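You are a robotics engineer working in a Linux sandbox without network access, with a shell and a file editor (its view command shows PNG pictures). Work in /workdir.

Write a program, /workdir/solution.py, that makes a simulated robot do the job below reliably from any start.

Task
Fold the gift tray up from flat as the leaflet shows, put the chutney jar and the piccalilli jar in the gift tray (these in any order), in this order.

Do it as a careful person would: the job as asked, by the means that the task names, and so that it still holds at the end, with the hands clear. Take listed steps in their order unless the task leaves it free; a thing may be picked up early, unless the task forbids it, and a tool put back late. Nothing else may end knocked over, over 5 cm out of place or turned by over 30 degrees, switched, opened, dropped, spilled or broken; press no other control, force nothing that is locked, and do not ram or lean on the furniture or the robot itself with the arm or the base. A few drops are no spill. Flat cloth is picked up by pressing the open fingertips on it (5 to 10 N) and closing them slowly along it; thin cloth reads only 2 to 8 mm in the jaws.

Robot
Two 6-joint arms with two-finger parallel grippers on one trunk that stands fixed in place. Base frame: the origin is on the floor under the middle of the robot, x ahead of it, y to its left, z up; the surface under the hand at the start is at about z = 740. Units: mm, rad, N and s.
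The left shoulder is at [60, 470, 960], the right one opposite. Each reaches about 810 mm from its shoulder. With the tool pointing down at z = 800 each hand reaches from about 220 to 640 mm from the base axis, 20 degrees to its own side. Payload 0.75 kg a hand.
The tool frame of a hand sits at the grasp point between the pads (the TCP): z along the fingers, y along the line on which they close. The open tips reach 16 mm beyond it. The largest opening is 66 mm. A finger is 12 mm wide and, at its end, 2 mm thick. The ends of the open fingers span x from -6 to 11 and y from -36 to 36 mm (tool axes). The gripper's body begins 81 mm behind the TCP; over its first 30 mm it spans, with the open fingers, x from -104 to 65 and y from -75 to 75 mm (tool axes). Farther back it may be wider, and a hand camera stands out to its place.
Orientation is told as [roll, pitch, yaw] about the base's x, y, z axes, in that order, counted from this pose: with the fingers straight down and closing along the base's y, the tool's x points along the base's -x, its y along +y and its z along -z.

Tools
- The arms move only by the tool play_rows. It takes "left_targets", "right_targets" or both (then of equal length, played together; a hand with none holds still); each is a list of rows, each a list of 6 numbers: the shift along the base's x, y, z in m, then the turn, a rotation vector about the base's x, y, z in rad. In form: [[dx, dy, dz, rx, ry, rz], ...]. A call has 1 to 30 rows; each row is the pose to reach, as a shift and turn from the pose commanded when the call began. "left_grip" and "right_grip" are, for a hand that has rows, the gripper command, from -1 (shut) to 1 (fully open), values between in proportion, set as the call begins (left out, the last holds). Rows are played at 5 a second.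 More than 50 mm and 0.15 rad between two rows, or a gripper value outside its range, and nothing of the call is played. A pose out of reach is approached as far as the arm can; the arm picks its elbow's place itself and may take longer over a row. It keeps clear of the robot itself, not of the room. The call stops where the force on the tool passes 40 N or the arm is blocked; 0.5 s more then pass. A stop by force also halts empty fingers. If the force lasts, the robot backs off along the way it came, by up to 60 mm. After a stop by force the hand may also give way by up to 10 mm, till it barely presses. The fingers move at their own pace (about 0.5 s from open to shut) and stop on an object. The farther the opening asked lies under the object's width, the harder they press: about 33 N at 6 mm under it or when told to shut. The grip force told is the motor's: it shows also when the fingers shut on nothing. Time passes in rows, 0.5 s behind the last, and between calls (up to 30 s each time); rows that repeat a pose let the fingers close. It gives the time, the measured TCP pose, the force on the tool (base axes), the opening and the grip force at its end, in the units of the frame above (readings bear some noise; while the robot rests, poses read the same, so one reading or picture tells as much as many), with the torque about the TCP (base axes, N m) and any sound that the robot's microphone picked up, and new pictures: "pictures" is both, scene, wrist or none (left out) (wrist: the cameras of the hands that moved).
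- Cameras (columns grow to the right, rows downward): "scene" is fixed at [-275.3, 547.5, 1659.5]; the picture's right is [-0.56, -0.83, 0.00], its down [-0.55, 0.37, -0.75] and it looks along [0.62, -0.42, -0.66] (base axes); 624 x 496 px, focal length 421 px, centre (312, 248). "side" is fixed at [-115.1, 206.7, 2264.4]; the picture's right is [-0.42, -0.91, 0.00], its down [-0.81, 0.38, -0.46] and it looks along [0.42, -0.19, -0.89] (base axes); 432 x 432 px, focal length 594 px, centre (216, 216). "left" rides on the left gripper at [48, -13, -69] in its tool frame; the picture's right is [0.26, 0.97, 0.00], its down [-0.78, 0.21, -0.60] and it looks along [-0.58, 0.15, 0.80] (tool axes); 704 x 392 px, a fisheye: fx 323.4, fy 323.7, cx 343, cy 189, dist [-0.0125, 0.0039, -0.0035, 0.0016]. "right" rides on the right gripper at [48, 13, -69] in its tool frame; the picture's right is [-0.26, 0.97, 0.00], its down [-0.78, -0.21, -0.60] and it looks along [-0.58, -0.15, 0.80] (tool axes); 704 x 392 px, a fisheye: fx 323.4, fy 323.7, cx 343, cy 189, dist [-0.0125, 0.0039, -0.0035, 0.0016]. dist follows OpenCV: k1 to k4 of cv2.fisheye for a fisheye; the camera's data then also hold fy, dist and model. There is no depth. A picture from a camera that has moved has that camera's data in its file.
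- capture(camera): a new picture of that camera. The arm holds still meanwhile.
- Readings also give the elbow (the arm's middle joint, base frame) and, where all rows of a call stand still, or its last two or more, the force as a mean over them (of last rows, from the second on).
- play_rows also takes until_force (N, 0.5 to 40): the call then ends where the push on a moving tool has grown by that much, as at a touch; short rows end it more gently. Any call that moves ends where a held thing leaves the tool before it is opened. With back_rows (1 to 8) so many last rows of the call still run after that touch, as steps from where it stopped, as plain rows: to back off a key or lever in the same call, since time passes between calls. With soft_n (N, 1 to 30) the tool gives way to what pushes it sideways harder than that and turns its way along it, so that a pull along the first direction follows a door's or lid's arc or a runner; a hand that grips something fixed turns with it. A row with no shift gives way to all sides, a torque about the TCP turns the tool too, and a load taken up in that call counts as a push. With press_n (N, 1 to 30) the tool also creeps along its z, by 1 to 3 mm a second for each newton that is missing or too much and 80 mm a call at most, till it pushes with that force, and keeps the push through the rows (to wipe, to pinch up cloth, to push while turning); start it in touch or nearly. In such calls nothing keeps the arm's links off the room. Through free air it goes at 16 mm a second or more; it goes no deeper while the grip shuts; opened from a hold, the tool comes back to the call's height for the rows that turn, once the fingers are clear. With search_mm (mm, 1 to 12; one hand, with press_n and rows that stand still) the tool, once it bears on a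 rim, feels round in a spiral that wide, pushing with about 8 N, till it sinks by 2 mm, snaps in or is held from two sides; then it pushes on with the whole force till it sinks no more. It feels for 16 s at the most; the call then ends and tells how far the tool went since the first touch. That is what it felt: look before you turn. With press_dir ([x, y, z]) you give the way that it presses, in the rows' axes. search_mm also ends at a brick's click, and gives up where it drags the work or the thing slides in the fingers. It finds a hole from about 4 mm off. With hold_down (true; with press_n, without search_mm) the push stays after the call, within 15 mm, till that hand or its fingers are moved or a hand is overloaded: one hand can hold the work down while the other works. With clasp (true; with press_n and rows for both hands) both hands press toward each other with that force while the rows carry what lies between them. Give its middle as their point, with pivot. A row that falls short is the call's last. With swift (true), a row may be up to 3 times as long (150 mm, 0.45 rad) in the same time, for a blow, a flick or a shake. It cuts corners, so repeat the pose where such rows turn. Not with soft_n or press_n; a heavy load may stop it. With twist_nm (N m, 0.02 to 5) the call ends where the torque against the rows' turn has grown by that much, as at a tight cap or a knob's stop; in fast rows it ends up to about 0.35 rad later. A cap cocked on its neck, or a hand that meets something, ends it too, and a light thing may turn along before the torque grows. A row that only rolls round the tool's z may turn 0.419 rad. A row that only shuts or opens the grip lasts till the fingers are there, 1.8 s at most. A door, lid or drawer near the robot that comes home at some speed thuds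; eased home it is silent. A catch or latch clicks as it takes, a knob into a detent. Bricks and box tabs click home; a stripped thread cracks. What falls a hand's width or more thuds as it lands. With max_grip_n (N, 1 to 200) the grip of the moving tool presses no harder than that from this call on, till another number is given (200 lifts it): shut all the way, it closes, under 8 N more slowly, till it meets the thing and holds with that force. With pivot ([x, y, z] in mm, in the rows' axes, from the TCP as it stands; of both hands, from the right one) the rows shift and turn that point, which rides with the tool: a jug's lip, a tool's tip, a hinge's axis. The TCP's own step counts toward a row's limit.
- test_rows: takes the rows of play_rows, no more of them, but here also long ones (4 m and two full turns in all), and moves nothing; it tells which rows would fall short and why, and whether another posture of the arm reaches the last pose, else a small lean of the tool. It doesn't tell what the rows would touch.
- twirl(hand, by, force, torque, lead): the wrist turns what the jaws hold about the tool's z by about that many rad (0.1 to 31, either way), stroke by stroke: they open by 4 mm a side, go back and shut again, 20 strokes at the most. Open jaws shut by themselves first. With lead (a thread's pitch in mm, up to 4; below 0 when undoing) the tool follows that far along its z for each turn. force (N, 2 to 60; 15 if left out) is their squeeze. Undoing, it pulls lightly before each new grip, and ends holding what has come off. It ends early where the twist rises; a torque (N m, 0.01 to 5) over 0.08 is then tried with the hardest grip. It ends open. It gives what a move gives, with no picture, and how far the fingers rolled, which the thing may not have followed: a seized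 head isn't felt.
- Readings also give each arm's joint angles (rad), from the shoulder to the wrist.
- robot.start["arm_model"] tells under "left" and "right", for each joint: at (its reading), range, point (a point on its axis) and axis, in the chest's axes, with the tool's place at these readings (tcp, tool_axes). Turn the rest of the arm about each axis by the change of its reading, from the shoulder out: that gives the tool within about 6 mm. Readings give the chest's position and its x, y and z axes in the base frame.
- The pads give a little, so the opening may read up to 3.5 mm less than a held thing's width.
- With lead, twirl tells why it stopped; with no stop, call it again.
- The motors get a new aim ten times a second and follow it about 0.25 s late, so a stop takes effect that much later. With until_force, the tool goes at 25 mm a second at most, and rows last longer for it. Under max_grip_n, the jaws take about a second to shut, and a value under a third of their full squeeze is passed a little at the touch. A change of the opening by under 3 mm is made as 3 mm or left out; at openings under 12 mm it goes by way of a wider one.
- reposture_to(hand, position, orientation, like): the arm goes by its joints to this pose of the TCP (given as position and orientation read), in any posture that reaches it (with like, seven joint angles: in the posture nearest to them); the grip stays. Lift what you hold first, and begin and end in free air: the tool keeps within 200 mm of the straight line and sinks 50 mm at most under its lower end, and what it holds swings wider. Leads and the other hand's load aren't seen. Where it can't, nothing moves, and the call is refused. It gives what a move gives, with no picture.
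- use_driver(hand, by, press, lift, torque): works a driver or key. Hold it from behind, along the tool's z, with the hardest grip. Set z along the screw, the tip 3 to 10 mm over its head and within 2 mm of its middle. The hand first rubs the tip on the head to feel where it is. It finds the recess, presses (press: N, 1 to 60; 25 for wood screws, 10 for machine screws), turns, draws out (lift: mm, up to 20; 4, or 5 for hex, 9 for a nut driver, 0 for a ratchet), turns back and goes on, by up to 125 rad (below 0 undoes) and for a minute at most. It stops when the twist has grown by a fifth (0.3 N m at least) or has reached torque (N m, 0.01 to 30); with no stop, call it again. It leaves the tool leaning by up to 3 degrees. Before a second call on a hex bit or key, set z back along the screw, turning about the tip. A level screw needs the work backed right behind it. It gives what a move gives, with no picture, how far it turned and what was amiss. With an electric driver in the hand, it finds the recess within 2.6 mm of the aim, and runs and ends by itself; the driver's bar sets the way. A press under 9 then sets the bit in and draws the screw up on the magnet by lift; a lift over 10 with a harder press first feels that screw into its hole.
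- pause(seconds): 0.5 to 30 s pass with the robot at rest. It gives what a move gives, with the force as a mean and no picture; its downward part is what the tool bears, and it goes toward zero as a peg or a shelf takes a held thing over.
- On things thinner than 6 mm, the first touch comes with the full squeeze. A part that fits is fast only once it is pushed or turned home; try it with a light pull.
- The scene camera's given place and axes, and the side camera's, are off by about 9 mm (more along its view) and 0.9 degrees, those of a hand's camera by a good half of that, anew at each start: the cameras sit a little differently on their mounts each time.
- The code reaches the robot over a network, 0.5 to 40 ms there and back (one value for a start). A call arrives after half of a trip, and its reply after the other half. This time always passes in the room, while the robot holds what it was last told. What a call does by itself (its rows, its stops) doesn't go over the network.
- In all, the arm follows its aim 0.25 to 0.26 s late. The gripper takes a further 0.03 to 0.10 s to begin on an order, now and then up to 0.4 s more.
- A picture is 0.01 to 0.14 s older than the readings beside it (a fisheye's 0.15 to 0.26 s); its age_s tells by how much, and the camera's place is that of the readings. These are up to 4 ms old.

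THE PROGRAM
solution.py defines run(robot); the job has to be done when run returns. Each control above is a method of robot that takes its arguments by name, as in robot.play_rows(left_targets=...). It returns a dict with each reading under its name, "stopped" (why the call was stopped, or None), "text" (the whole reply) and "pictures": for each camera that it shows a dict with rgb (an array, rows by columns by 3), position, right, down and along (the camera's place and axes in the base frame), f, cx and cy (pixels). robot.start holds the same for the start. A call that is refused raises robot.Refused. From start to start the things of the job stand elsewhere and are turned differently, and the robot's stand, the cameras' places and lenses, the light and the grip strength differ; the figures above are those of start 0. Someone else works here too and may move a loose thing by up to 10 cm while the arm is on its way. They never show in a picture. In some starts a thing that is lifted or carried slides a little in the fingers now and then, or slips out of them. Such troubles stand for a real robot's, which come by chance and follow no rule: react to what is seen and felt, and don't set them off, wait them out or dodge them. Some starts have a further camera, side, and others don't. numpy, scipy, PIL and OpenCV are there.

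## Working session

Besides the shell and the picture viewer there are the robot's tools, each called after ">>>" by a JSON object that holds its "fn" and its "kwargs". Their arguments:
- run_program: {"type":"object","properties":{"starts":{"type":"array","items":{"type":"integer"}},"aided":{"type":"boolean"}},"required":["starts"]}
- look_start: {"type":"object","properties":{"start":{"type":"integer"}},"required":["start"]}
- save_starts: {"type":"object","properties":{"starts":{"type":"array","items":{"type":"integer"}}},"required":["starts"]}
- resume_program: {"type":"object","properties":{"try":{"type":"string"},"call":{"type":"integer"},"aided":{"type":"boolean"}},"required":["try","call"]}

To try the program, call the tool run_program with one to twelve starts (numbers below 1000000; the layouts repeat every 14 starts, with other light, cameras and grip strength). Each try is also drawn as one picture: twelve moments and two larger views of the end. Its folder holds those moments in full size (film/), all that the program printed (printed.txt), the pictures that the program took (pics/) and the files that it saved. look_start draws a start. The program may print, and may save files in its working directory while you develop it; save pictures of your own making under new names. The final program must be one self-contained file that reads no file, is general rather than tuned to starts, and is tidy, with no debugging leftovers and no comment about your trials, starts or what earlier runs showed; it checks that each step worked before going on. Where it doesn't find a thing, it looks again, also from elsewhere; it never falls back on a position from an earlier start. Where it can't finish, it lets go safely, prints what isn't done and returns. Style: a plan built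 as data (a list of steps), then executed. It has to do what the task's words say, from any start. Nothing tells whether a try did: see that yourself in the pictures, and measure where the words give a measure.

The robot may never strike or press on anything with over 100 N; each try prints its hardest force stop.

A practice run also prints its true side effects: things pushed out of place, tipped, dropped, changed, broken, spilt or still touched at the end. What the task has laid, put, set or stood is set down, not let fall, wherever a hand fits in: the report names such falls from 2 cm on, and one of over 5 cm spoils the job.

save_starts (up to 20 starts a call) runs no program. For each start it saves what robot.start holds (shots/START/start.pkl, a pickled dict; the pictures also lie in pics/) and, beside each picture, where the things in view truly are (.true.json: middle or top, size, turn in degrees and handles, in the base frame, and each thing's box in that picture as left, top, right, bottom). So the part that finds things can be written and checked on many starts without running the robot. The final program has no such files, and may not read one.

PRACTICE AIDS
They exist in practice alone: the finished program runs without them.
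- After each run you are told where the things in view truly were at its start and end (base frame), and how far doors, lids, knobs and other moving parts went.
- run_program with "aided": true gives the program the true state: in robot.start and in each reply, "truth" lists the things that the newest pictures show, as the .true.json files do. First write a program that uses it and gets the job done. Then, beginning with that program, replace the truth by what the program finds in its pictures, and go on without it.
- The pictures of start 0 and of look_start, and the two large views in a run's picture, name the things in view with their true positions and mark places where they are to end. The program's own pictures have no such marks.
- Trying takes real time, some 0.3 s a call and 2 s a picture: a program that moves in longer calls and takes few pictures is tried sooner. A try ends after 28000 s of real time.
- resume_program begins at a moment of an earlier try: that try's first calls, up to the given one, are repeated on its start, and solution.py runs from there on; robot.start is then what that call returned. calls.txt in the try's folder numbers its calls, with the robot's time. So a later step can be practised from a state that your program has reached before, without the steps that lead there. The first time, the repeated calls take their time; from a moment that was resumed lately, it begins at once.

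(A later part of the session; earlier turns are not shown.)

```bash
cd /workdir && cat src/c_kin.py src/d_rig.py src/e_job.py
```

```text
# ----------------------------------------------------------------------------
# The arms' geometry. Six joints: waist, shoulder, elbow, roll, pitch, roll.
# ----------------------------------------------------------------------------

UPPER_ARM, FOREARM, WRIST = vec(59.55, 0, 300), 300.0, 199.7
TOOL_FLIP = np.diag([-1.0, 1.0, -1.0])
JOINT_AXES = np.array([(0, 0, 1), (0, 1, 0), (0, 1, 0)] * 2, float)
JOINT_AXES[5] = (0, 0, 1)


def shoulder(hand):
    return vec(60, 470 * SIDE[hand], 960)


def joints_for(hand, target):
    """The joint angles that put the hand frame there."""
    tool = target[:3, :3] @ TOOL_FLIP
    wrist = target[:3, 3] - WRIST * tool[:, 2] - shoulder(hand)
    upper, crook = np.linalg.norm(UPPER_ARM), np.arctan2(UPPER_ARM[0], UPPER_ARM[2])
    bend = np.arccos(np.clip((wrist @ wrist - upper ** 2 - FOREARM ** 2) / (2 * upper * FOREARM), -1, 1))
    waist = np.arctan2(wrist[1], wrist[0])
    lean = (np.arctan2(np.hypot(wrist[0], wrist[1]), wrist[2])
            - np.arctan2(FOREARM * np.sin(bend), upper + FOREARM * np.cos(bend)))
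    rest = (turn([0, 0, waist]) @ turn([0, lean + bend, 0])).T @ tool
    return vec(waist, lean - crook, bend + crook, np.arctan2(rest[1, 2], rest[0, 2]),
               np.arccos(np.clip(rest[2, 2], -1, 1)), np.arctan2(rest[2, 1], -rest[2, 0]))


def chain(hand, joints):
    """The hand frame at these joint angles, and a point and the axis of each joint."""
    links = (vec(0, 0, 0), UPPER_ARM, vec(0, 0, FOREARM), vec(0, 0, 0), vec(0, 0, WRIST), vec(0, 0, 0))
    point, rotation, points, axes = shoulder(hand), np.eye(3), [], []
    for angle, axis, link in zip(joints, JOINT_AXES, links):
        points.append(point)
        axes.append(rotation @ axis)
        rotation = rotation @ turn(axis * angle)
        point = point + rotation @ link
    return pose(point, rotation @ TOOL_FLIP), np.array(points), np.array(axes)


def joint_torques(hand, joints, point, force):
    """What a force (N) at a point asks of each joint (N m)."""
    _, points, axes = chain(hand, joints)
    return (np.cross(point - points, force) * axes).sum(1) / 1000


def reach_margin(hand, target):
    """How far the pose is from the arm's limits, in mm (a degree counts as 4 mm)."""
    wrist = target[:3, 3] + WRIST * target[:3, 2] - shoulder(hand)
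    joints = joints_for(hand, target)
    angles = min(1.2 - joints[1], 3.0 - abs(joints[3]), joints[4] - 0.12, 2.15 - joints[4], 3.0 - abs(joints[5]))
    return min(594 - np.linalg.norm(wrist), 4 * np.degrees(angles))


# The gripper as boxes in the hand frame: rail, motor, camera bracket, hand camera.
BODY_BOXES = np.array([((-22, -76, 75), (22, 76, 100)), ((-36, -36, 100), (36, 36, 230)),
                       ((30, -23, 88), (106, 23, 135)), ((-66, -23, 60), (-22, 23, 92))], float)
BODY_POINTS = np.concatenate([
    np.stack(np.meshgrid(*[np.linspace(a, b, int((b - a) / 22) + 2) for a, b in zip(*box)]), -1).reshape(-1, 3)
    for box in BODY_BOXES])
FINGER_POINTS = np.array([(x, y, z) for z, xs, ys in ((-16, (-8, 2), (0, 2)), (0, (-11, 8), (2, 9)),
                                                      (16, (-15, 13), (3, 16)), (32, (-19, 19), (5, 23)),
                                                      (50, (-31, 0, 27), (5, 28)), (70, (-22, 0, 22), (5, 28)))
                          for x in xs for y in ys], float)


def gripper_points(where, opening):
    return carry(where, np.concatenate([BODY_POINTS] + [on_finger(FINGER_POINTS, side, opening) for side in (1, -1)]))


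# ----------------------------------------------------------------------------
# Moving and looking. Poses given to the rig are true ones: it makes up for the
# offsets of the joint readings, the joints' friction and the arm's droop.
# ----------------------------------------------------------------------------

OPEN = 66.0
JOINT_SLACK = vec(2.7, 11.5, 7, 2, 3, 0) / 1000  # how far each joint trails its aim


class Trouble(Exception):
    """Something did not go as planned."""


class Arm:
    def __init__(self, hand, reply):
        self.hand = hand
        self.offsets = np.zeros(6)  # true joint angles less the readings
        self.droop = vec(-4, 0, -2.5)  # outward, sideways, up
        self.mount = None
        self.restart(reply)
        if np.linalg.norm(rotvec(self.command[:3, :3])) < 0.06:  # it has sagged from a level command
            self.command = pose(self.command[:3, 3])

    def restart(self, reply):
        """After a stop the robot's command is the pose that it reads."""
        self.command = read_pose(reply, self.hand)
        self.joints, self.lag = joints_for(self.hand, self.command), np.zeros(6)

    def aim(self):
        return chain(self.hand, self.joints + self.offsets)[0]

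    def true_pose(self, reply):
        return chain(self.hand, joints_for(self.hand, read_pose(reply, self.hand)) + self.offsets)[0]

    def lead(self, target):
        """The next command, such that the hand comes to the target."""
        joints = joints_for(self.hand, target) - self.offsets
        self.lag = np.clip(self.lag + 5 * (joints - self.joints), -JOINT_SLACK, JOINT_SLACK)
        self.joints = joints
        plain, points, axes = chain(self.hand, joints)
        extra = self.lag @ np.cross(axes, plain[:3, 3] - points) - turn([0, 0, joints[0]]) @ self.droop
        return shifted(plain, *extra)

    def learn_droop(self, reply):
        miss = read_pose(reply, self.hand)[:3, 3] - chain(self.hand, self.joints)[0][:3, 3]
        self.droop = self.droop + 0.7 * np.clip(turn([0, 0, -self.joints[0]]) @ miss, -6, 6)


def row_count(start, end, pace):
    angle = np.linalg.norm(rotvec(end[:3, :3] @ start[:3, :3].T))
    return int(np.ceil(max(np.linalg.norm(end[:3, 3] - start[:3, 3]) / pace, angle / 0.13, 1e-3)))


def straight(start, end, count):
    spin = rotvec(end[:3, :3] @ start[:3, :3].T)
    return [pose(start[:3, 3] + (end[:3, 3] - start[:3, 3]) * share, turn(spin * share) @ start[:3, :3])
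            for share in np.arange(1, count + 1) / count]


def swing(hand, start, end):
    """Poses from start to end on which the joints turn evenly and the hand's height does too."""
    first, last = joints_for(hand, start), joints_for(hand, end)
    count = int(np.ceil(np.abs(last - first).max() / 0.04)) + 1
    fine = []
    for share in np.arange(1, count + 1) / count:
        here = chain(hand, first + (last - first) * share)[0]
        fine.append(pose(start[:3, 3] + (end[:3, 3] - start[:3, 3]) * share, here[:3, :3]))
    kept = [start]
    for here, following in zip(fine, fine[1:]):
        if row_count(kept[-1], following, 28) > 1:
            kept.append(here)
    return kept[1:] + [end]


class Rig:
    def __init__(self, robot):
        self.robot, self.reply = robot, robot.start
        self.arms = {hand: Arm(hand, self.reply) for hand in HANDS}

    def now(self, hand):
        return self.arms[hand].true_pose(self.reply)

    def aim(self, hand):
        return self.arms[hand].aim()

    def opening(self, hand):
        return self.reply[hand + "_gripper_width"]

    def move(self, paths, pace=28, rest=1, grip=None, **options):
        """Plays {hand: [poses]} together, pose by pose, at `pace` mm a row.

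        grip is {hand: opening in mm}. Returns why the move stopped, or None.
        """
        rows = {hand: [self.aim(hand)] for hand in paths}
        for index in range(max(map(len, paths.values()))):
            goals = {hand: path[min(index, len(path) - 1)] for hand, path in paths.items()}
            count = max(row_count(rows[hand][-1], goals[hand], pace) for hand in paths)
            for hand in paths:
                rows[hand] += straight(rows[hand][-1], goals[hand], count)
        for hand in paths:
            rows[hand] = rows[hand][1:] + rows[hand][-1:] * rest
            if min(reach_margin(hand, row) for row in rows[hand]) < 0:
                raise Trouble(f"the {hand} hand cannot reach there")
        total, pictures = len(rows[hand]), options.pop("pictures", None)
        for first in range(0, total, 30):
            call = dict(options, **({"pictures": pictures} if pictures and first + 30 >= total else {}))
            for hand in paths:
                arm, begin = self.arms[hand], self.arms[hand].command
                commands = [arm.lead(row) for row in rows[hand][first:first + 30]]
                call[hand + "_targets"] = [[*((row[:3, 3] - begin[:3, 3]) / 1000).tolist(),
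                                            *rotvec(row[:3, :3] @ begin[:3, :3].T).tolist()] for row in commands]
                arm.command = commands[-1]
                if grip and hand in grip:
                    call[hand + "_grip"] = 2 * grip[hand] / OPEN - 1
            self.reply = self.robot.play_rows(**call)
            stop = self.reply["stopped"] or ("out of reach" if "out of reach" in self.reply["text"] else None)
            if stop:
                for arm in self.arms.values():
                    arm.restart(self.reply)
                return stop
        return None

    def travel(self, goals, **options):
        """Takes hands through free air to {hand: pose or [poses]}."""
        paths = {}
        for hand, goal in goals.items():
            stations = [self.aim(hand)] + (goal if isinstance(goal, list) else [goal])
            paths[hand] = [row for leg in zip(stations, stations[1:]) for row in swing(hand, *leg)]
        stop = self.move(paths, **options)
        if stop:
            raise Trouble(f"a move through free air was stopped: {stop}")
        for hand in goals:
            self.arms[hand].learn_droop(self.reply)

    def grip(self, hand, opening, **options):
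        self.move({hand: [self.aim(hand)]}, grip={hand: opening}, **options)
        return self.opening(hand)

    def wait(self, seconds):
        self.reply = self.robot.pause(seconds=seconds)

    def view(self, hand):
        """A picture of that hand's camera, placed where it truly is, with the fingers masked."""
        arm = self.arms[hand]
        pictures = self.reply.get("pictures") or {}
        view = View(pictures.get(hand) or self.robot.capture(camera=hand)["pictures"][hand])
        given = inverse(read_pose(self.reply, hand)) @ view.pose
        if arm.mount is None:
            arm.mount = calibrate_mount(view, given, self.opening(hand))
        view.mount = given if arm.mount is None else arm.mount
        view.pose = self.now(hand) @ view.mount
        for side in (1, -1):
            for part in (FINGER_BLADE, FINGER_HEEL):
                view.cover(carry(inverse(view.mount), on_finger(part, side, self.opening(hand))), 3)
        return view


def solve_offsets(sightings, card):
    """The joint offsets of both arms, and the card's pose, from sightings of the still card.

    A sighting is (hand, joint readings, the card in the hand frame, its covariance).
    """
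    spread = np.tile(np.radians([1.2, 1.2, 1.5, 3.5, 3.5, 3.5]), 2)
    roughness = np.diag(np.concatenate([[0.7] * 3, np.radians([0.3] * 3)]) ** 2)

    def misses(values):
        offsets = dict(zip(HANDS, (values[:12] * spread).reshape(2, 6)))
        place, result = on_table(*values[12:]), [values[:12]]
        for hand, joints, seen, covariance in sightings:
            here = chain(hand, joints + offsets[hand])[0]
            miss = unnudge(inverse(here @ seen) @ place)
            result.append(np.linalg.solve(np.linalg.cholesky(covariance + roughness), miss))
            result.append((here[:3, 3] - chain(hand, joints)[0][:3, 3]) / 12)
        return np.concatenate(result)

    first = np.concatenate([np.zeros(12), card[:2, 3], [heading(card)]])
    values = least_squares(misses, least_squares(misses, first).x, loss="soft_l1", f_scale=2).x
    return dict(zip(HANDS, (values[:12] * spread).reshape(2, 6))), on_table(*values[12:])


# ----------------------------------------------------------------------------
# The job's state, and looking
# ----------------------------------------------------------------------------


def fingertip_at(point, rotation, side=0, opening=0.0):
    """The hand pose that has one fingertip (side 1 or -1), or the middle of both, at a point."""
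    return pose(np.asarray(point, float) - rotation @ vec(-3, side * opening / 2, -16), rotation)


def overview(hand, y=0.0):
    return pose((400, y + 200 * SIDE[hand], 950), about_z(-50 * SIDE[hand]))


class Job:
    def __init__(self, robot):
        self.rig = Rig(robot)
        self.card = None
        self.angles = dict(FLAT)

    def survey(self):
        """Finds the flat blank and, from several looks at it, the arms' joint offsets."""
        rig = self.rig
        rig.travel({hand: overview(hand) for hand in HANDS}, grip=dict.fromkeys(HANDS, OPEN), pictures="wrist")
        card, match = search_blank([rig.view(hand) for hand in HANDS])
        if match < 0.45:
            raise Trouble("the flat tray is not in sight")
        x, y = np.clip(card[:2, 3], (380, -50), (420, 50))
        sightings = []
        for stance in (None, (-10, 130, 850, -60, 15, 0), (0, 110, 835, -85, 40, 0), (-40, 115, 835, -90, 45, 90)):
            if stance:
                dx, dy, z, yaw, tilt, roll = stance
                rig.travel({hand: pose((x + dx, y + dy * s, z), about_z(yaw * s) @ about_y(-tilt) @ about_z(roll * s))
                            for hand, s in SIDE.items()}, pictures="wrist")
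            for hand in HANDS:
                fit = Fit(rig.view(hand), card, FLAT, {}, vec(25, 25, 15, 4, 4, 6), (40, 25, 15, 8, 5, 3, 2))
                if fit.count >= 50 and fit.share > 0.7:
                    sightings.append((hand, joints_for(hand, read_pose(rig.reply, hand)),
                                      inverse(rig.now(hand)) @ fit.card, fit.covariance))
            offsets, card = solve_offsets(sightings, card)
            for hand in HANDS:
                rig.arms[hand].offsets = offsets[hand]
        self.card = card
        self.sightings = sightings

    def look(self, hand, free=(), shift=6.0):
        """Matches the card to that hand's picture; keeps its place and the free creases' angles."""
        fit = Fit(self.rig.view(hand), self.card, self.angles, dict(free), vec(shift, shift, 1, 0.4, 0.4, shift / 2),
                  (30, 18, 10, 5, 3, 2) if shift > 3 else (12, 6, 3, 2))
        if fit.count >= 25 and fit.share > 0.6:
            self.card, self.angles = laid_flat(fit.card), fit.angles
        return fit
```

```bash
cd /workdir && cat exp/d3.py && cat exp/e17.py exp/e14.py exp/e16.py
```

```text
STIFFNESS = vec(43, 265, 227, 10.4, 37.1, 10.4)
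def pressing(hand, target, force, point):
    joints = joints_for(hand, target)
    return chain(hand, joints + joint_torques(hand, joints, point, np.asarray(force, float)) / STIFFNESS)[0]
def station(job, hand, axis):
    k = min((axis, axis + 180), key=lambda k: abs(wrap(heading(job.card) + k - 90 * SIDE[hand])))
    return job.card @ pose((0, 0, 0), Rz(k)), (1 if k < 180 else -1)
def at(F, hand, x, y, z, tilt, w=0, finger=1, lean=0, force=None):
    s = SIDE[hand]; P = F @ fingertip_at((x, -s * y, z), Ry(tilt) @ Rz(-90 * s) @ Ry(-lean), finger * s, w)
    return P if force is None else pressing(hand, P, F[:3, :3] @ (vec(*force) * (1, -s, 1)), carry(F, (x, -s * y, z)))
def tip(job, F, h, finger=1): return carry(inverse(F) @ job.rig.now(h), vec(-3, finger * SIDE[h] * job.rig.opening(h) / 2, -16)) * (1, -SIDE[h], 1)
def show(job, tag, F, h):
    r = job.rig.reply; R = (inverse(F) @ job.rig.now(h))
    say('  ', job.rig.robot.n, tag, h[0], 'out', tip(job, F, h), 'in', tip(job, F, h, -1), 'w %.1f g %.0f' % (job.rig.opening(h), r[h + '_grasp_force']), 'F', (F[:3, :3].T @ r[h + '_contact_force']).round(),
        ' '.join(l for l in r['text'].split('\n') if 'sound' in l or 'click' in l or 'hear' in l))
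def polar(c, r, a): return c + r * np.cos(np.radians(a)), 1 + r * np.sin(np.radians(a))
def park(job, **kw):
    job.rig.travel({h: pose((390, 150 * s, 900), Rz(-70 * s) @ Ry(-20)) for h, s in SIDE.items()}, grip=dict.fromkeys(HANDS, 66), pictures='wrist')
def aside(hand): s = SIDE[hand]; return pose((380, 200 * s, 900), Rz(-85 * s) @ Ry(-25))
def drag(job, goal):
    rig = job.rig
    for stroke in range(6):
        c0 = job.card[:2, 3]; shift = vec(*goal[:2]) - c0; spin = wrap(goal[2] - heading(job.card), 180)
        if np.linalg.norm(shift) < 12 and abs(spin) < 6: break
        spin = np.clip(spin, -48, 48); N = 8
        def spot(h, u): return np.append(c0 + shift * u + 88 * SIDE[h] * Rz(90 + spin * (u - .5))[:2, 0], TABLE + 2)
        def P(h, u, z=0, f=None):
            T = fingertip_at(spot(h, u) + (0, 0, z), Rz(-60 * SIDE[h]) @ Ry(-18))
            return T if f is None else pressing(h, T, f, spot(h, u))
        rig.travel({h: [P(h, 0, 60), P(h, 0, 12)] for h in HANDS}, grip=dict.fromkeys(HANDS, 0))
        rig.move({h: [P(h, 0), P(h, 0, 0, (0, 0, -N))] for h in HANDS}, pace=8, rest=0)
        tp = lambda h: carry(rig.now(h), vec(-3, 0, -16))
        say('  planted', *[tp(h) - spot(h, 0) for h in HANDS], *[np.round(rig.reply[h + '_contact_force']) for h in HANDS]); before = {h: carry(inverse(job.card), tp(h)) for h in HANDS}
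        pull = lambda h, u: unit(spot(h, u + .01) - spot(h, u)) * .4 * N - (0, 0, N)
        rig.move({h: [P(h, u, 0, pull(h, u)) for u in np.linspace(0, 1, 7)] for h in HANDS}, pace=14, rest=1)
        say('  dragged', *[tp(h) - spot(h, 1) for h in HANDS], *[np.round(rig.reply[h + '_contact_force']) for h in HANDS]); C = peek(job)[0]
        say('    slip', *[carry(inverse(C), tp(h)) - before[h] for h in HANDS])
        rig.move({h: [shifted(rig.now(h), 0, 0, z) for z in (0, 40)] for h in HANDS}, pace=20, rest=0); sync(job, None, 'stroke')
def pinch(job, hand, kind):
    rig = job.rig; axis, edge, y, name = (90, 108, -50, 'wall') if kind == 'wall' else (0, 191, 0, 'flap')
    F, sign = station(job, hand, axis); N = 15
    for attempt in range(3):
        x = edge + 2.5 - 66
        rig.travel({OTHER[hand]: aside(OTHER[hand]), hand: [at(F, hand, x, y, 70, 0, 66, -1), at(F, hand, x, y, 25, 2, 66, -1)]}, grip={hand: 66}, max_grip_n=200, pictures='wrist')
        sync(job, hand); F, sign = station(job, hand, axis)
        P = lambda t, w, n, z=2: at(F, hand, x, y, z, t, w, -1, force=(0, 0, -n))
        rig.move({hand: [P(2, 66, 0, 20), P(2, 66, 0), P(2, 66, N)]}, pace=7, rest=1); show(job, 'down', F, hand)
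        for most in (13, 36):
            rig.move({hand: [P(2, 64, N), P(2, 62, N), P(2, 61, N), P(3.5, 61, N)]}, grip={hand: 46}, max_grip_n=10, rest=2); show(job, 'shut', F, hand)
            w = rig.opening(hand)
            last = min(t for t in range(-most, -10, 2) if reach_margin(hand, P(t, w, N)) > 4)
            rig.move({hand: [P(t, w, N + t / 12) for t in (1, -2, -7, last)]}, rest=1); show(job, 't%d' % last, F, hand); peek(job)
            w = rig.opening(hand)
            if w < 48 or most > 20: break
            rig.move({hand: [P(last, w + 4, N - 5), P(2, w + 4, N - 5), P(2, w + 4, N)]}, grip={hand: min(w + 4, 66)}, rest=0); show(job, 'back', F, hand); peek(job)
        rig.move({hand: [P(last, w, 0), P(last + 5, w, 0, 8), P(last + 10, w, 0, 25), P(-5, w, 0, 70)]}, grip={hand: min(w + 4, 66)}, pace=15, rest=0); sync(job, None, 'free')
        if w > 48: return rig.move({hand: [rig.aim(hand)]}, grip={hand: 66}, max_grip_n=200)
    raise Trouble('pinch failed')
def hold(job, hand, axis, hx, hy, lean, spot, N=15):
    rig, other = job.rig, OTHER[hand]; F, sign = station(job, hand, axis)
    H = lambda z, n=0: pressing(other, at(F, hand, hx, hy, z, -lean), (0, 0, -n), carry(F, (hx, -SIDE[hand] * hy, z)))
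    rig.travel({other: H(80), hand: at(F, hand, *spot)}, grip={other: 0, hand: 66})
    rig.move({other: [H(14)]}, rest=0)
    rig.move({other: [H(2), H(2, N)]}, pace=6, pictures='wrist')
    sync(job, hand, 'held'); say('   holder', tip(job, F, other, 0) * (1, -1, 1), np.round(rig.reply[other + '_contact_force']))
    return station(job, hand, axis)
def release(job, hand):
    rig = job.rig; rig.move({hand: [shifted(rig.now(hand), 0, 0, z) for z in (0, 15, 75)]}, pace=20)
def overbend(job, hand, dwell):
    rig = job.rig
    F, sign = hold(job, hand, 90, 0, -42, 17, (128, 42, 45, 48, 66))
    def P(r, a, load=0):
        x, z = polar(56, r, a); f = load * (0.45 * a + 5.5) / 68.5
        return at(F, hand, x, 42, z, 50, 34, force=(-f * np.sin(np.radians(a)), 0, f * np.cos(np.radians(a))))
    rig.move({hand: [P(68, 15), P(64, 3.5)]}, grip={hand: 34}, pace=12, rest=1); show(job, 'low', F, hand)
    rig.move({hand: [P(44, 6)] + [P(42, a, 5) for a in (15, 30, 50, 70, 90, 110, 125, 137)]}, pace=10, rest=2)
    show(job, 'over aim %s' % vec(*polar(56, 42, 137)), F, hand); peek(job, 'overbent')
    for t in dwell: rig.wait(t)
    peek(job, 'dwelt'); say('   holder', tip(job, F, OTHER[hand], 0) * (1, -1, 1))
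    rig.move({hand: [P(44, 110, 2), P(50, 85), P(65, 65), P(110, 60)]}, pace=15); release(job, OTHER[hand]); sync(job, None, 'free')
def carry_tray(job, goal):
    rig = job.rig; hand = 'left' if job.card[1, 3] > -20 else 'right'; s = SIDE[hand]
    F, side = station(job, hand, 90)
    G = lambda z: at(F, hand, 56, 0, z, 0)
    rig.travel({hand: G(85), OTHER[hand]: aside(OTHER[hand])}, grip={hand: 40}, pictures='wrist'); sync(job, hand); F, side = station(job, hand, 90)
    rig.move({hand: [G(65), G(25)]}, pace=15); say('grip', rig.grip(hand, 0, rest=3)); peek(job, 'gripped')
    grip = inverse(F) @ rig.aim(hand); end = on_table(*goal, 180)
    rig.move({hand: [shifted(p @ grip, 0, 0, 3) for p in straight(F, end, 8)] + [end @ grip]}, pace=15, rest=2); peek(job, 'carried')
    rig.grip(hand, 30, rest=1); rig.move({hand: [shifted(rig.aim(hand), 0, 0, 60)]}); park(job); sync(job, hand, 'set down')
def ears(job, hand):
    rig, other = job.rig, OTHER[hand]; F, e = station(job, hand, 0)
    H = lambda y, z, n=0: pressing(other, at(F, hand, -28, y, z, -18), (0, 0, -n), carry(F, (-28, -SIDE[hand] * y, z)))
    W = lambda x, y, z: at(F, hand, x, sy * y, z, 35)
    arc = lambda a, r=42: W(83.4 + r * np.cos(np.radians(a)), 59 - r * np.sin(np.radians(a)), 25)
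    rig.travel({other: H(0, 80), hand: at(F, hand, 150, 0, 75, 35, 66)}, grip={other: 0, hand: 66}, pictures='wrist'); sync(job, hand); F, e = station(job, hand, 0)
    for sy in (1, -1):
        rig.travel({hand: [W(118, 88, 75), W(118, 88, 25)], other: [H(0, 40), H(0, 14)]}, grip={hand: 0})
        rig.move({other: [H(37 * sy, 10), H(37 * sy, 2), H(37 * sy, 2, 14)]}, pace=9); say('   holder', tip(job, F, other, 0) * (1, -1, 1)); peek(job, 'propped')
        stop = rig.move({hand: [arc(a) for a in (-20, 0, 20, 40, 60, 80, 100, 120, 135, 150)]}, pace=15, rest=2); show(job, 'ear', F, hand); peek(job, 'swept'); rig.wait(10 if sy > 0 else 5)
        rig.move({hand: [arc(a) for a in (120, 90, 60)] + [W(115, 20, 75)]}, pace=20, rest=0)
        rig.move({other: [H(37 * sy, 2), H(35 * sy, 12), H(0, 16)]}, pace=15, rest=0); peek(job, 'ear free')
    release(job, other)
def raise_end(job, hand):
    rig = job.rig
    F, e = hold(job, hand, 0, -15, 0, 18, (215, 0, 60, 42, 66))
    T = lambda x, z: at(F, hand, x, 0, z, 42, 66)
    rig.move({hand: [T(212, 20), T(208, 5)]}, pace=15, rest=1); show(job, 'low', F, hand)
    rig.move({hand: [T(180, 6)] + [T(*polar(85.7, r, a)) for r, a in ((88, 15), (78, 30), (62, 45), (52, 60), (44, 75), (42, 88))]}, pace=10, rest=3, pictures='wrist'); show(job, 'end up', F, hand); peek(job, 'end up')
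    rig.move({hand: [T(125, 35), T(175, 35), T(225, 40)]}, pace=20, pictures='wrist'); sync(job, hand, 'end free')
def roll_end(job, hand):
    rig, other = job.rig, OTHER[hand]; F, e = station(job, hand, 0)
    T = lambda x, z, t, w=44: at(F, hand, x, 0, z, t, w)
    rig.travel({hand: T(215, 25, 48)}, grip={hand: 44})
    rig.move({hand: [T(150, 27, 50), T(110, 36, 52)]}, pace=12, rest=0); peek(job, 'roll 1')
    rig.move({hand: [T(88, 36, 52), T(86, 36, 35)]}, pace=6, rest=1, pictures='wrist'); show(job, 'roll', F, hand); peek(job, 'roll 2')
    release(job, other); rig.travel({other: pose((390, 150 * SIDE[other], 860), Rz(-85 * SIDE[other]) @ Ry(-30))}, grip={other: 66}, pictures='wrist'); peek(job, 'holder off')
    rig.move({hand: [T(88, 36, 18), T(89, 34, 0)]}, pace=6, rest=1); peek(job, 'roll 3')
    for w, z in ((34, 25), (22, 16), (10, 14)):
        rig.move({hand: [T(89, z, 0, w)]}, grip={hand: w}, pace=6, rest=1); show(job, 'close', F, hand); peek(job, 'w %d' % w)
    rig.grip(hand, 0, rest=4); show(job, 'pinch', F, hand); peek(job, 'pinched')
    rig.grip(hand, 30, rest=2); rig.move({hand: [shifted(rig.aim(hand), 0, 0, 70)]}); park(job); sync(job, hand, 'rolled')
def on_flap(E, bend, d):
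    return carry(panel_poses({**FLAT, ('end', 1): E, ('top', 1): bend / 2 - 2, ('flap', 1): bend / 2 + 2})['flap', 1], vec(FLAP_HINGE + d, 0, 0))[::2]
def fold_end(job, hand, Y=28):
    rig, other = job.rig, OTHER[hand]
    F, e = hold(job, hand, 0, -28, -25, 20, (215, Y, 60, 42, 66))
    L = lambda x, z, t=42, w=66: at(F, hand, x, Y, z, t, w)
    U = lambda x, z, t=25, w=50: at(F, hand, x, Y, z, t, w, -1)
    rig.move({hand: [L(212, 20), L(208, 5)]}, pace=15, rest=1); show(job, 'low', F, hand)
    lift = [(172, 28), (156, 57), (134, 77), (108, 87)]
    rig.move({hand: [L(178, 6)] + [L(*p) for p in lift]}, pace=12, rest=1); show(job, 'lifted', F, hand); peek(job, 'lifted')
    rig.move({hand: [L(134, 77), L(165, 55), L(215, 30), L(228, 12, 45)]}, pace=22, rest=1, pictures='wrist'); sync(job, hand, 'back')
    rig.move({hand: [U(185, 52, 45)]}, grip={hand: 50}, rest=0)
    rig.move({hand: [U(*p) for p in ((168, 54, 45), (149, 71, 42), (127, 85, 35), (104, 90, 30), (84, 86), (69, 76), (60, 63))]}, pace=12, rest=0); peek(job, 'push')
    for x, z, t, w in ((59, 57, 22, 40), (58, 52, 15, 32), (58, 40, 3, 31), (59, 28, 0, 30), (66, 21, 0, 22), (74, 19, 0, 14)):
        for _ in range(2):
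            if not rig.move({hand: [U(x, z, t, w)]}, grip={hand: w}, pace=8, rest=1): break
        show(job, 'close', F, hand); peek(job, 'w %d' % w)
    rig.move({hand: [L(87, 19, 0, 7)]}, grip={hand: 0}, max_grip_n=14, rest=5); show(job, 'pinch', F, hand); peek(job, 'pinched'); mark(job, 'pinch ' + hand)
    rig.grip(hand, 0, max_grip_n=200, rest=3); show(job, 'hard', F, hand); peek(job, 'pinched')
    rig.grip(hand, 20, rest=2, max_grip_n=200); peek(job, 'opened'); rig.move({hand: [shifted(rig.aim(hand), 0, 0, 70)]}); rig.travel({hand: aside(hand)}); release(job, other); park(job); sync(job, hand, 'rolled')
def heard(job, back=8):
    return any('click' in e['r'].get('text', '') for e in LOG[-back:])
def square(job, hand):
    rig = job.rig
    F, e = hold(job, hand, 0, -28, 0, 20, (120, 0, 85, 35, 66))
    W = lambda y, z: at(F, hand, 45, y, z, 35)
    for sy in (1, -1):
        rig.travel({hand: [W(85 * sy, 75), W(85 * sy, 42)]}, grip={hand: 0}, rest=0)
        rig.move({hand: [W(63 * sy, 42)]}, pace=10, rest=2); show(job, 'nudge', F, hand); peek(job, 'nudged')
        rig.move({hand: [W(75 * sy, 45), W(75 * sy, 75)]}, rest=0)
    release(job, OTHER[hand]); peek(job, 'squared')
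def fine(job, tag):
    job.rig.robot.capture(camera='scene'); P, A = true_state(job); r = job.rig.reply
    say(job.rig.robot.n, tag, [A[k, 1] for k in ('end', 'top', 'flap')], 'w', r['left_gripper_width'], 'g', r['left_grasp_force'], np.round(r['left_contact_force']), tip(job, station(job, 'left', 0)[0], 'left', 0), [l for l in r['text'].split('\n') if not l.startswith(('left', 'right', 'chest', 'time'))])
def experiment(job):
    rig, hand = job.rig, 'left'; F, e = station(job, hand, 0)
    L = lambda z, x=83.7: at(F, hand, x, 28, z, 0, 0)
    for n in (5, 9, 14):
        rig.grip(hand, 0, max_grip_n=n, rest=4); fine(job, 'n %d' % n)
        rig.move({hand: [L(7)]}, pace=4, rest=2); fine(job, 'down')
        rig.grip(hand, 12, max_grip_n=200, rest=2); fine(job, 'open')
        rig.move({hand: [L(22)]}, rest=1)
    rig.grip(hand, 0, max_grip_n=9, rest=4); rig.grip(hand, 6, max_grip_n=200, rest=6); rig.grip(hand, 20, rest=3); fine(job, 'open')
    rig.move({hand: [L(70)]}); fine(job, 'up'); release(job, 'right'); rig.travel({'right': aside('right')})
    P = lambda z, n=0: at(F, hand, 83, 0, z, 20, 0, force=(0, 0, -n))
    rig.travel({hand: P(65)}, grip={hand: 0})
    for n in (5, 10, 15, 20, 25):
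        rig.move({hand: [P(56, n)]}, pace=5, rest=2); fine(job, 'top %d' % n)
    rig.move({hand: [P(90)]}); fine(job, 'free'); park(job)
def experiment(job):
    job.survey(); peek(job); mark(job, 'survey')
    drag(job, (370, 0, 0)); park(job); mark(job, 'dragged')
    for hand in ('right', 'left'): pinch(job, hand, 'wall')
    mark(job, 'pinched')
    for hand, dwell in (('right', [10]), ('left', [20])): overbend(job, hand, dwell)
    mark(job, 'walls')
    carry_tray(job, (380, 0)); mark(job, 'carried')
    for hand in ('right', 'left'): pinch(job, hand, 'end')
    mark(job, 'flaps')
    for hand in ('right', 'left'): ears(job, hand)
    park(job); sync(job, 'left'); mark(job, 'ears')
    for hand in ('right', 'left'):
        raise_end(job, hand); mark(job, 'raised ' + hand)
        roll_end(job, hand); mark(job, 'rolled ' + hand)
def experiment(job):
    if job.card is None: job.survey(); job.card = on_table(380, 0, 90)
    for hand in ('right', 'left'): ears(job, hand)
    square(job, 'left'); mark(job, 'squared')
    for hand in ('right', 'left'):
        fold_end(job, hand); mark(job, 'rolled ' + hand)
```

```bash
cd /workdir && cat src/lab.py tools/ld.py tools/mk.sh tools/st.py tools/dry.py tools/o.sh; cat /tmp/v.py; ls runs; ls runs/030_start9 runs/030_start9/pics | head -80
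```

```text
# ---- development harness (not part of the final program) ----
import pickle, base64, traceback, time as _time
np.set_printoptions(precision=1, suppress=True, linewidth=220)
Rx, Ry, Rz = about_x, about_y, about_z
LOG, MARKS, OUT = [], [], []
def say(*a): OUT.append(' '.join(str(x) for x in a))
class Spy:
    def __init__(s, robot, n): s.robot, s.n, s.start, s.Refused, s.job, s.T = robot, n, robot.start, robot.Refused, None, {}
    def __getattr__(s, name):
        f = getattr(s.robot, name)
        def call(**kw):
            r = f(**kw); s.n += 1
            if r.get('truth'): s.T = {t['name'].replace('gift tray ', ''): t for t in r['truth']}
            keep = {k: v for k, v in r.items() if k != 'pictures'}
            keep['pictures'] = {c: {**p, 'rgb': cv2.imencode('.png', np.asarray(p['rgb']))[1]} for c, p in (r.get('pictures') or {}).items()}
            LOG.append(dict(n=s.n, name=name, kw=kw, r=keep, state=snapshot(s.job), line=len(OUT)))
            return r
        return call
def snapshot(job):
    return pickle.dumps(({k: v for k, v in job.__dict__.items() if k not in ('rig', 'sightings')}, {h: a.__dict__ for h, a in job.rig.arms.items()},
                         {k: v for k, v in job.rig.reply.items() if k not in ('pictures', 'truth', 'arm_model')}))
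def mark(job, tag):
    MARKS.append((tag, job.rig.robot.n, snapshot(job))); say('##', tag, 'call', job.rig.robot.n, 't=%.0f' % job.rig.reply['time'])
def begin(robot):
    R = globals().get('RESUME')
    spy = Spy(robot, R[1] if R else 0); job = Job(spy); spy.job = job
    if R:
        a, b, c = pickle.loads(base64.b64decode(R[2])); job.__dict__.update(a); job.rig.reply = c
        for h in HANDS: job.rig.arms[h].__dict__.update(b[h])
    return job
SHORT = {'front wall': 'W-', 'back wall': 'W+', 'left front ear': 'e--', 'left back ear': 'e-+', 'right front ear': 'e+-', 'right back ear': 'e++',
         'left outer wall': 'E-', 'right outer wall': 'E+', 'left wall top': 'T-', 'right wall top': 'T+', 'left inner wall': 'F-', 'right inner wall': 'F+'}
def truth(job, tag='', cam=None):
    spy = job.rig.robot
    if cam: spy.capture(camera=cam)
    T = spy.T; g = T.get('gift tray', {})
    say('   T', spy.n, tag, g.get('centre'), g.get('yaw'), g.get('tilt'), ' '.join('%s=%.0f' % (k, T[n]['now']) for n, k in SHORT.items() if n in T and abs(T[n]['now']) > .5))
    return {k: T[n]['now'] for n, k in SHORT.items() if n in T}
def tell(job, tag, hand, frame=None, side=0):
    rig = job.rig; F = inverse(job.card if frame is None else frame); t = vec(-3, side * rig.opening(hand) / 2, -16)
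    say('  ', rig.robot.n, tag, hand[0], 'tip', carry(F @ rig.now(hand), t), 'aim', carry(F @ rig.aim(hand), t), 'F', F[:3, :3] @ rig.reply[hand + '_contact_force'], 'w', rig.opening(hand),
        rig.reply['stopped'] or '', ' '.join(l for l in rig.reply['text'].split('\n') if 'sound' in l or 'click' in l or 'hear' in l))
def run(robot):
    job = begin(robot)
    try: experiment(job)
    except Exception: say(traceback.format_exc()); print(traceback.format_exc().strip().split(chr(10))[-1])
    finally:
        pickle.dump((LOG, MARKS), open('log.pkl', 'wb')); open('out.txt', 'w').write('\n'.join(OUT) + '\n')
def true_state(job):
    """truth in the job's frame: (card pose, angles)"""
    T = job.rig.robot.T; g = T['gift tray']; P = on_table(g['centre'][0], g['centre'][1], g['yaw'])
    if not hasattr(job, 'flip'):
        job.flip = 1 if abs(wrap(heading(job.card) - g['yaw'])) < 90 else -1
        job.bridge = job.card @ inverse(P @ pose((0, 0, 0), Rz(90 - 90 * job.flip)))
    sg = {'+': job.flip, '-': -job.flip}; kinds = {'W': 'wall', 'e': 'ear', 'E': 'end', 'T': 'top', 'F': 'flap'}
    angles = {(kinds[k[0]], *[sg[c] for c in k[1:]]): T[n]['now'] for n, k in SHORT.items() if n in T}
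    return job.bridge @ P @ pose((0, 0, 0), Rz(90 - 90 * job.flip)), angles
def brief(angles):
    return ' '.join('%s%s=%.0f' % ({'wall': 'W', 'ear': 'e', 'end': 'E', 'top': 'T', 'flap': 'F'}[n[0]], ''.join('+' if v > 0 else '-' for v in n[1:]), a) for n, a in sorted(angles.items()) if abs(a) > 1.5)
def peek(job, tag=''):
    spy = job.rig.robot; spy.capture(camera='scene'); P, A = true_state(job)
    say('   T', spy.n, tag, P[:2, 3], '%.0f' % heading(P), 'z%.0f tilt%.0f' % (spy.T['gift tray']['centre'][2], spy.T['gift tray']['tilt']), brief(A)); return P, A
def sync(job, hand=None, tag=''):
    P, A = peek(job, tag); job.card = P; job.angles.update(A)
    if hand:
        f = job.look(hand, shift=3); say('     fit', hand, f.count, '%.2f' % f.share, unnudge(inverse(P) @ f.card) * (1, 1, 1, 57, 57, 57))
def hand_gap(A, wa, B, wb):
    best = 1e9
    for (P, w, Q, v) in ((A, wa, B, wb), (B, wb, A, wa)):
        p = carry(inverse(Q), gripper_points(P, w))[:, None]
        best = min(best, np.linalg.norm(np.maximum(np.maximum(BODY_BOXES[:, 0] - p, p - BODY_BOXES[:, 1]), 0), axis=-1).min())
    return min(best, np.linalg.norm(gripper_points(A, wa)[-56:, None] - gripper_points(B, wb)[None, -56:], axis=-1).min())
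_move = Rig.move
def _checked(self, paths, *a, **kw):
    n = max(map(len, paths.values())); w = {h: (kw.get('grip') or {}).get(h, self.opening(h)) for h in HANDS}
    at = lambda h, i: paths[h][min(i, len(paths[h]) - 1)] if h in paths else self.aim(h)
    g = min(hand_gap(at('left', i), w['left'], at('right', i), w['right']) for i in range(n))
    if g < 12: say('  !! hands %.0f mm apart in call' % g, self.robot.n + 1)
    stop = _move(self, paths, *a, **kw)
    if stop: say('  !! stop', self.robot.n, stop)
    return stop
Rig.move = _checked
import pickle,glob,sys,json,time
for f in sorted(glob.glob('/workdir/src/[a-k]_*.py')): exec(open(f).read())
np.set_printoptions(precision=1,suppress=True,linewidth=200)
def loadlog(prefix):
    d=glob.glob('/workdir/runs/%s'%prefix); assert len(d)==1,d
    return pickle.load(open(d[0]+'/log.pkl','rb'))[0]
class FakeRobot:
    Refused=Exception
    def __init__(s,r): s.start=r
def jobat(L,n):
    """the job as it stood after call n (arms' calibration from the next entry)"""
    i=[e['n'] for e in L].index(n); e=L[i]; r=dict(e['r'])
    r['pictures']={c:{**p,'rgb':cv2.imdecode(p['rgb'],1)} for c,p in r['pictures'].items()}
    j=i
    while 'left_position' not in L[j]['r']: j-=1
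    r={**L[j]['r'],**r}
    a,b,c=pickle.loads(e['state']); job=Job(FakeRobot(r)); job.__dict__.update(a)
    for h in HANDS: job.rig.arms[h].__dict__.update(b[h])
    return job
def wire(view,im,P,pts,col=(0,255,255),sc=1):
    for a,b in pts:
        q=carry(inverse(view.pose)@P,np.array(a)+(np.array(b,float)-a)*np.linspace(0,1,8)[:,None])
        if (q[:,2]>1).all(): cv2.polylines(im,[np.clip(((view.project(q)+.5)*sc-.5)*8,-1e5,1e5).astype(np.int32)],False,col,1,cv2.LINE_AA,3)
def boxedges(lo,hi):
    c=[(x,y,z) for x in(lo[0],hi[0]) for y in(lo[1],hi[1]) for z in(lo[2],hi[2])]
    return [(a,b) for a in c for b in c if a<b and sum(u!=v for u,v in zip(a,b))==1]
def pic(view,sc=1,gamma=1):
    im=(255*(view.rgb/255)**gamma).astype(np.uint8)
    return cv2.resize(im,None,fx=sc,fy=sc,interpolation=cv2.INTER_CUBIC)
def drawcard(view,card,angles,fit=None,sc=1,im=None):
    im=pic(view,sc) if im is None else im
    for n,P in panel_poses(angles).items():
        o=np.c_[PANELS[n][3],np.ones(len(PANELS[n][3]))]; wire(view,im,card@P,list(zip(o,np.roll(o,-1,0))),sc=sc)
    if fit is not None and hasattr(fit,'shown'):
        for p in fit.shown[1]: cv2.circle(im,tuple(((p+.5)*sc).astype(int)),2,(0,255,0),-1)
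    return im
def sheet(ims,cols,f='/workdir/view/a.png'):
    h=max(i.shape[0] for i in ims);w=max(i.shape[1] for i in ims)
    M=np.zeros((h*((len(ims)+cols-1)//cols),w*cols,3),np.uint8)
    for k,i in enumerate(ims): M[(k//cols)*h:(k//cols)*h+i.shape[0],(k%cols)*w:(k%cols)*w+i.shape[1]]=i
    cv2.imwrite(f,M[:,:,::-1])
#!/bin/bash
# usage: mk.sh [exp/state.py] exp/eN.py   (development build)
cd /workdir; cat src/[a-k]_*.py src/lab.py "$@" > solution.py; python3 -m py_compile solution.py && echo built
# usage: st.py RUNDIR_PREFIX TAG  -> exp/state.py
import pickle,sys,glob,base64
d=glob.glob('/workdir/runs/%s*'%sys.argv[1]); assert len(d)==1,d; d=d[0]
L,M=pickle.load(open(d+'/log.pkl','rb')); m=[m for m in M if m[0]==sys.argv[2]][-1]
open('/workdir/exp/state.py','w').write('\nRESUME = %r\n'%((m[0],m[1],base64.b64encode(m[2]).decode()),)); print(d.replace('/workdir/',''),'call',m[1])
# dry run of solution.py (dev build) on a kinematic fake robot: dry.py x y yaw
import sys,pickle,os
src=open('/workdir/solution.py').read(); os.chdir('/tmp'); exec(src)
class Fake:
    Refused=RuntimeError
    def __init__(s):
        s.t=0; s.P={'left':pose((359,675,1020)),'right':pose((315,-161,1075))}; s.w={'left':66,'right':66}; s.start=s.rep()
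    def rep(s):
        r=dict(time=s.t,stopped=None,text='',pictures={})
        for h in HANDS: r.update({h+'_position':list(s.P[h][:3,3]),h+'_orientation':list(Rotation.from_matrix(s.P[h][:3,:3]).as_euler('xyz')),h+'_contact_force':[0,0,0],h+'_ft_torque':[0,0,0],h+'_gripper_width':s.w[h],h+'_grasp_force':0})
        return r
    def play_rows(s,**k):
        for h in HANDS:
            if h+'_targets' in k:
                R=np.array(k[h+'_targets']); assert len(R)<=30; prev=np.zeros(6)
                for r in R:
                    assert np.linalg.norm(r[:3]-prev[:3])<.05 and np.linalg.norm(rotvec(turn(r[3:])@turn(prev[3:]).T))<.15,('row too long',h); prev=r
                s.P[h]=pose(s.P[h][:3,3]+R[-1,:3]*1000,turn(R[-1,3:])@s.P[h][:3,:3])
                if h+'_grip' in k: s.w[h]=(k[h+'_grip']+1)*33 if not k.get('max_grip_n',200)<100 else 59
        s.t+=len(R)*.2+.5; return s.rep()
    def pause(s,seconds): s.t+=seconds; return s.rep()
    def capture(s,camera): return s.rep()
def _survey(job):
    job.rig.travel({h:overview(h) for h in HANDS}); job.card=on_table(*map(float,sys.argv[1:4]))
    for a in job.rig.arms.values(): a.droop*=0
Job.survey=_survey; Arm.learn_droop=lambda s,r:None
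def peek(job,tag=''):
    if tag=='set down': job.card=on_table(380,0,90)
    if tag=='stroke': job.card=on_table(370,0,heading(job.card)+np.clip(wrap(-heading(job.card),180),-48,48))
    return job.card,job.angles
def sync(job,hand=None,tag=''): peek(job,tag)
run(Fake()); print('\n'.join(l for l in OUT if l.startswith(('##','  !!','Trace')) or len(sys.argv)>4))
#!/bin/bash
# usage: o.sh RUNPREFIX [from-tag [to-tag]]
for d in /workdir/runs/$1*; do echo "#### $(basename $d)"; grep -v '^  File\|^    [~^]\|^    [a-z_]* *[=(.]\|^Trace' $d/out.txt | sed -n "/^## ${2:-survey}/,/^## ${3:-zzz}/p" | sed 's/ z741 tilt0//; s/  */ /g; s/\[ /[/g; s/ \]/]/g' | cut -c1-${W:-170}; done
exec(open('/workdir/tools/ld.py').read())
L=loadlog('030_start9')
ims=[]
for e in L:
    p=[c for c in e['r']['pictures'] if c in HANDS]
    if p: print(e['n'],p)
for n,h in ((131,'right'),(190,'right'),(196,'right'),(222,'right'),(222,'left'),(175,'left')):
    j=jobat(L,n); ims.append(pic(j.rig.view(h)))
sheet(ims,2)
002_start2
003_start2
004_start2
005_start2
006_start2
007_start11
008_start11
009_start11
010_start0
010_start11
010_start3
010_start6
011_start0
011_start11
011_start5
012_start11
012_start3
012_start4
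013_start11
013_start3
014_start11
014_start3
014_start6
015_start11
016_start11
016_start6
017_start11
017_start20
017_start25
017_start6
018_start11
018_start20
018_start6
019_start10
019_start7
020_start11
020_start2
021_start11
021_start2
022_start2
022_start9
023_start2
023_start9
024_start9
025_start9
026_start9
027_start9
028_start9
029_start9
030_start9
031_start9
032_start9
runs/030_start9:
calls.txt
film
film.png
log.pkl
out.txt
pics
printed.txt
solution.py

runs/030_start9/pics:
159_left.json
159_left.png
159_right.json
159_right.png
160_scene.json
160_scene.png
163_scene.json
163_scene.png
165_scene.json
165_scene.png
170_scene.json
170_scene.png
173_scene.json
173_scene.png
175_scene.json
175_scene.png
179_scene.json
179_scene.png
181_left.json
181_left.png
181_right.json
181_right.png
182_scene.json
182_scene.png
185_scene.json
185_scene.png
187_scene.json
187_scene.png
192_scene.json
192_scene.png
195_scene.json
195_scene.png
197_scene.json
197_scene.png
201_scene.json
201_scene.png
205_right.json
205_right.png
206_scene.json
206_scene.png
207_left.json
207_left.png
210_scene.json
210_scene.png
214_scene.json
214_scene.png
217_scene.json
217_scene.png
220_left.json
220_left.png
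221_scene.json
221_scene.png
222_right.json
222_right.png
225_scene.json
225_scene.png
226_right.json
226_right.png
227_scene.json
227_scene.png
230_scene.json
230_scene.png
232_scene.json
232_scene.png
234_scene.json
234_scene.png
236_scene.json
236_scene.png
238_scene.json
```

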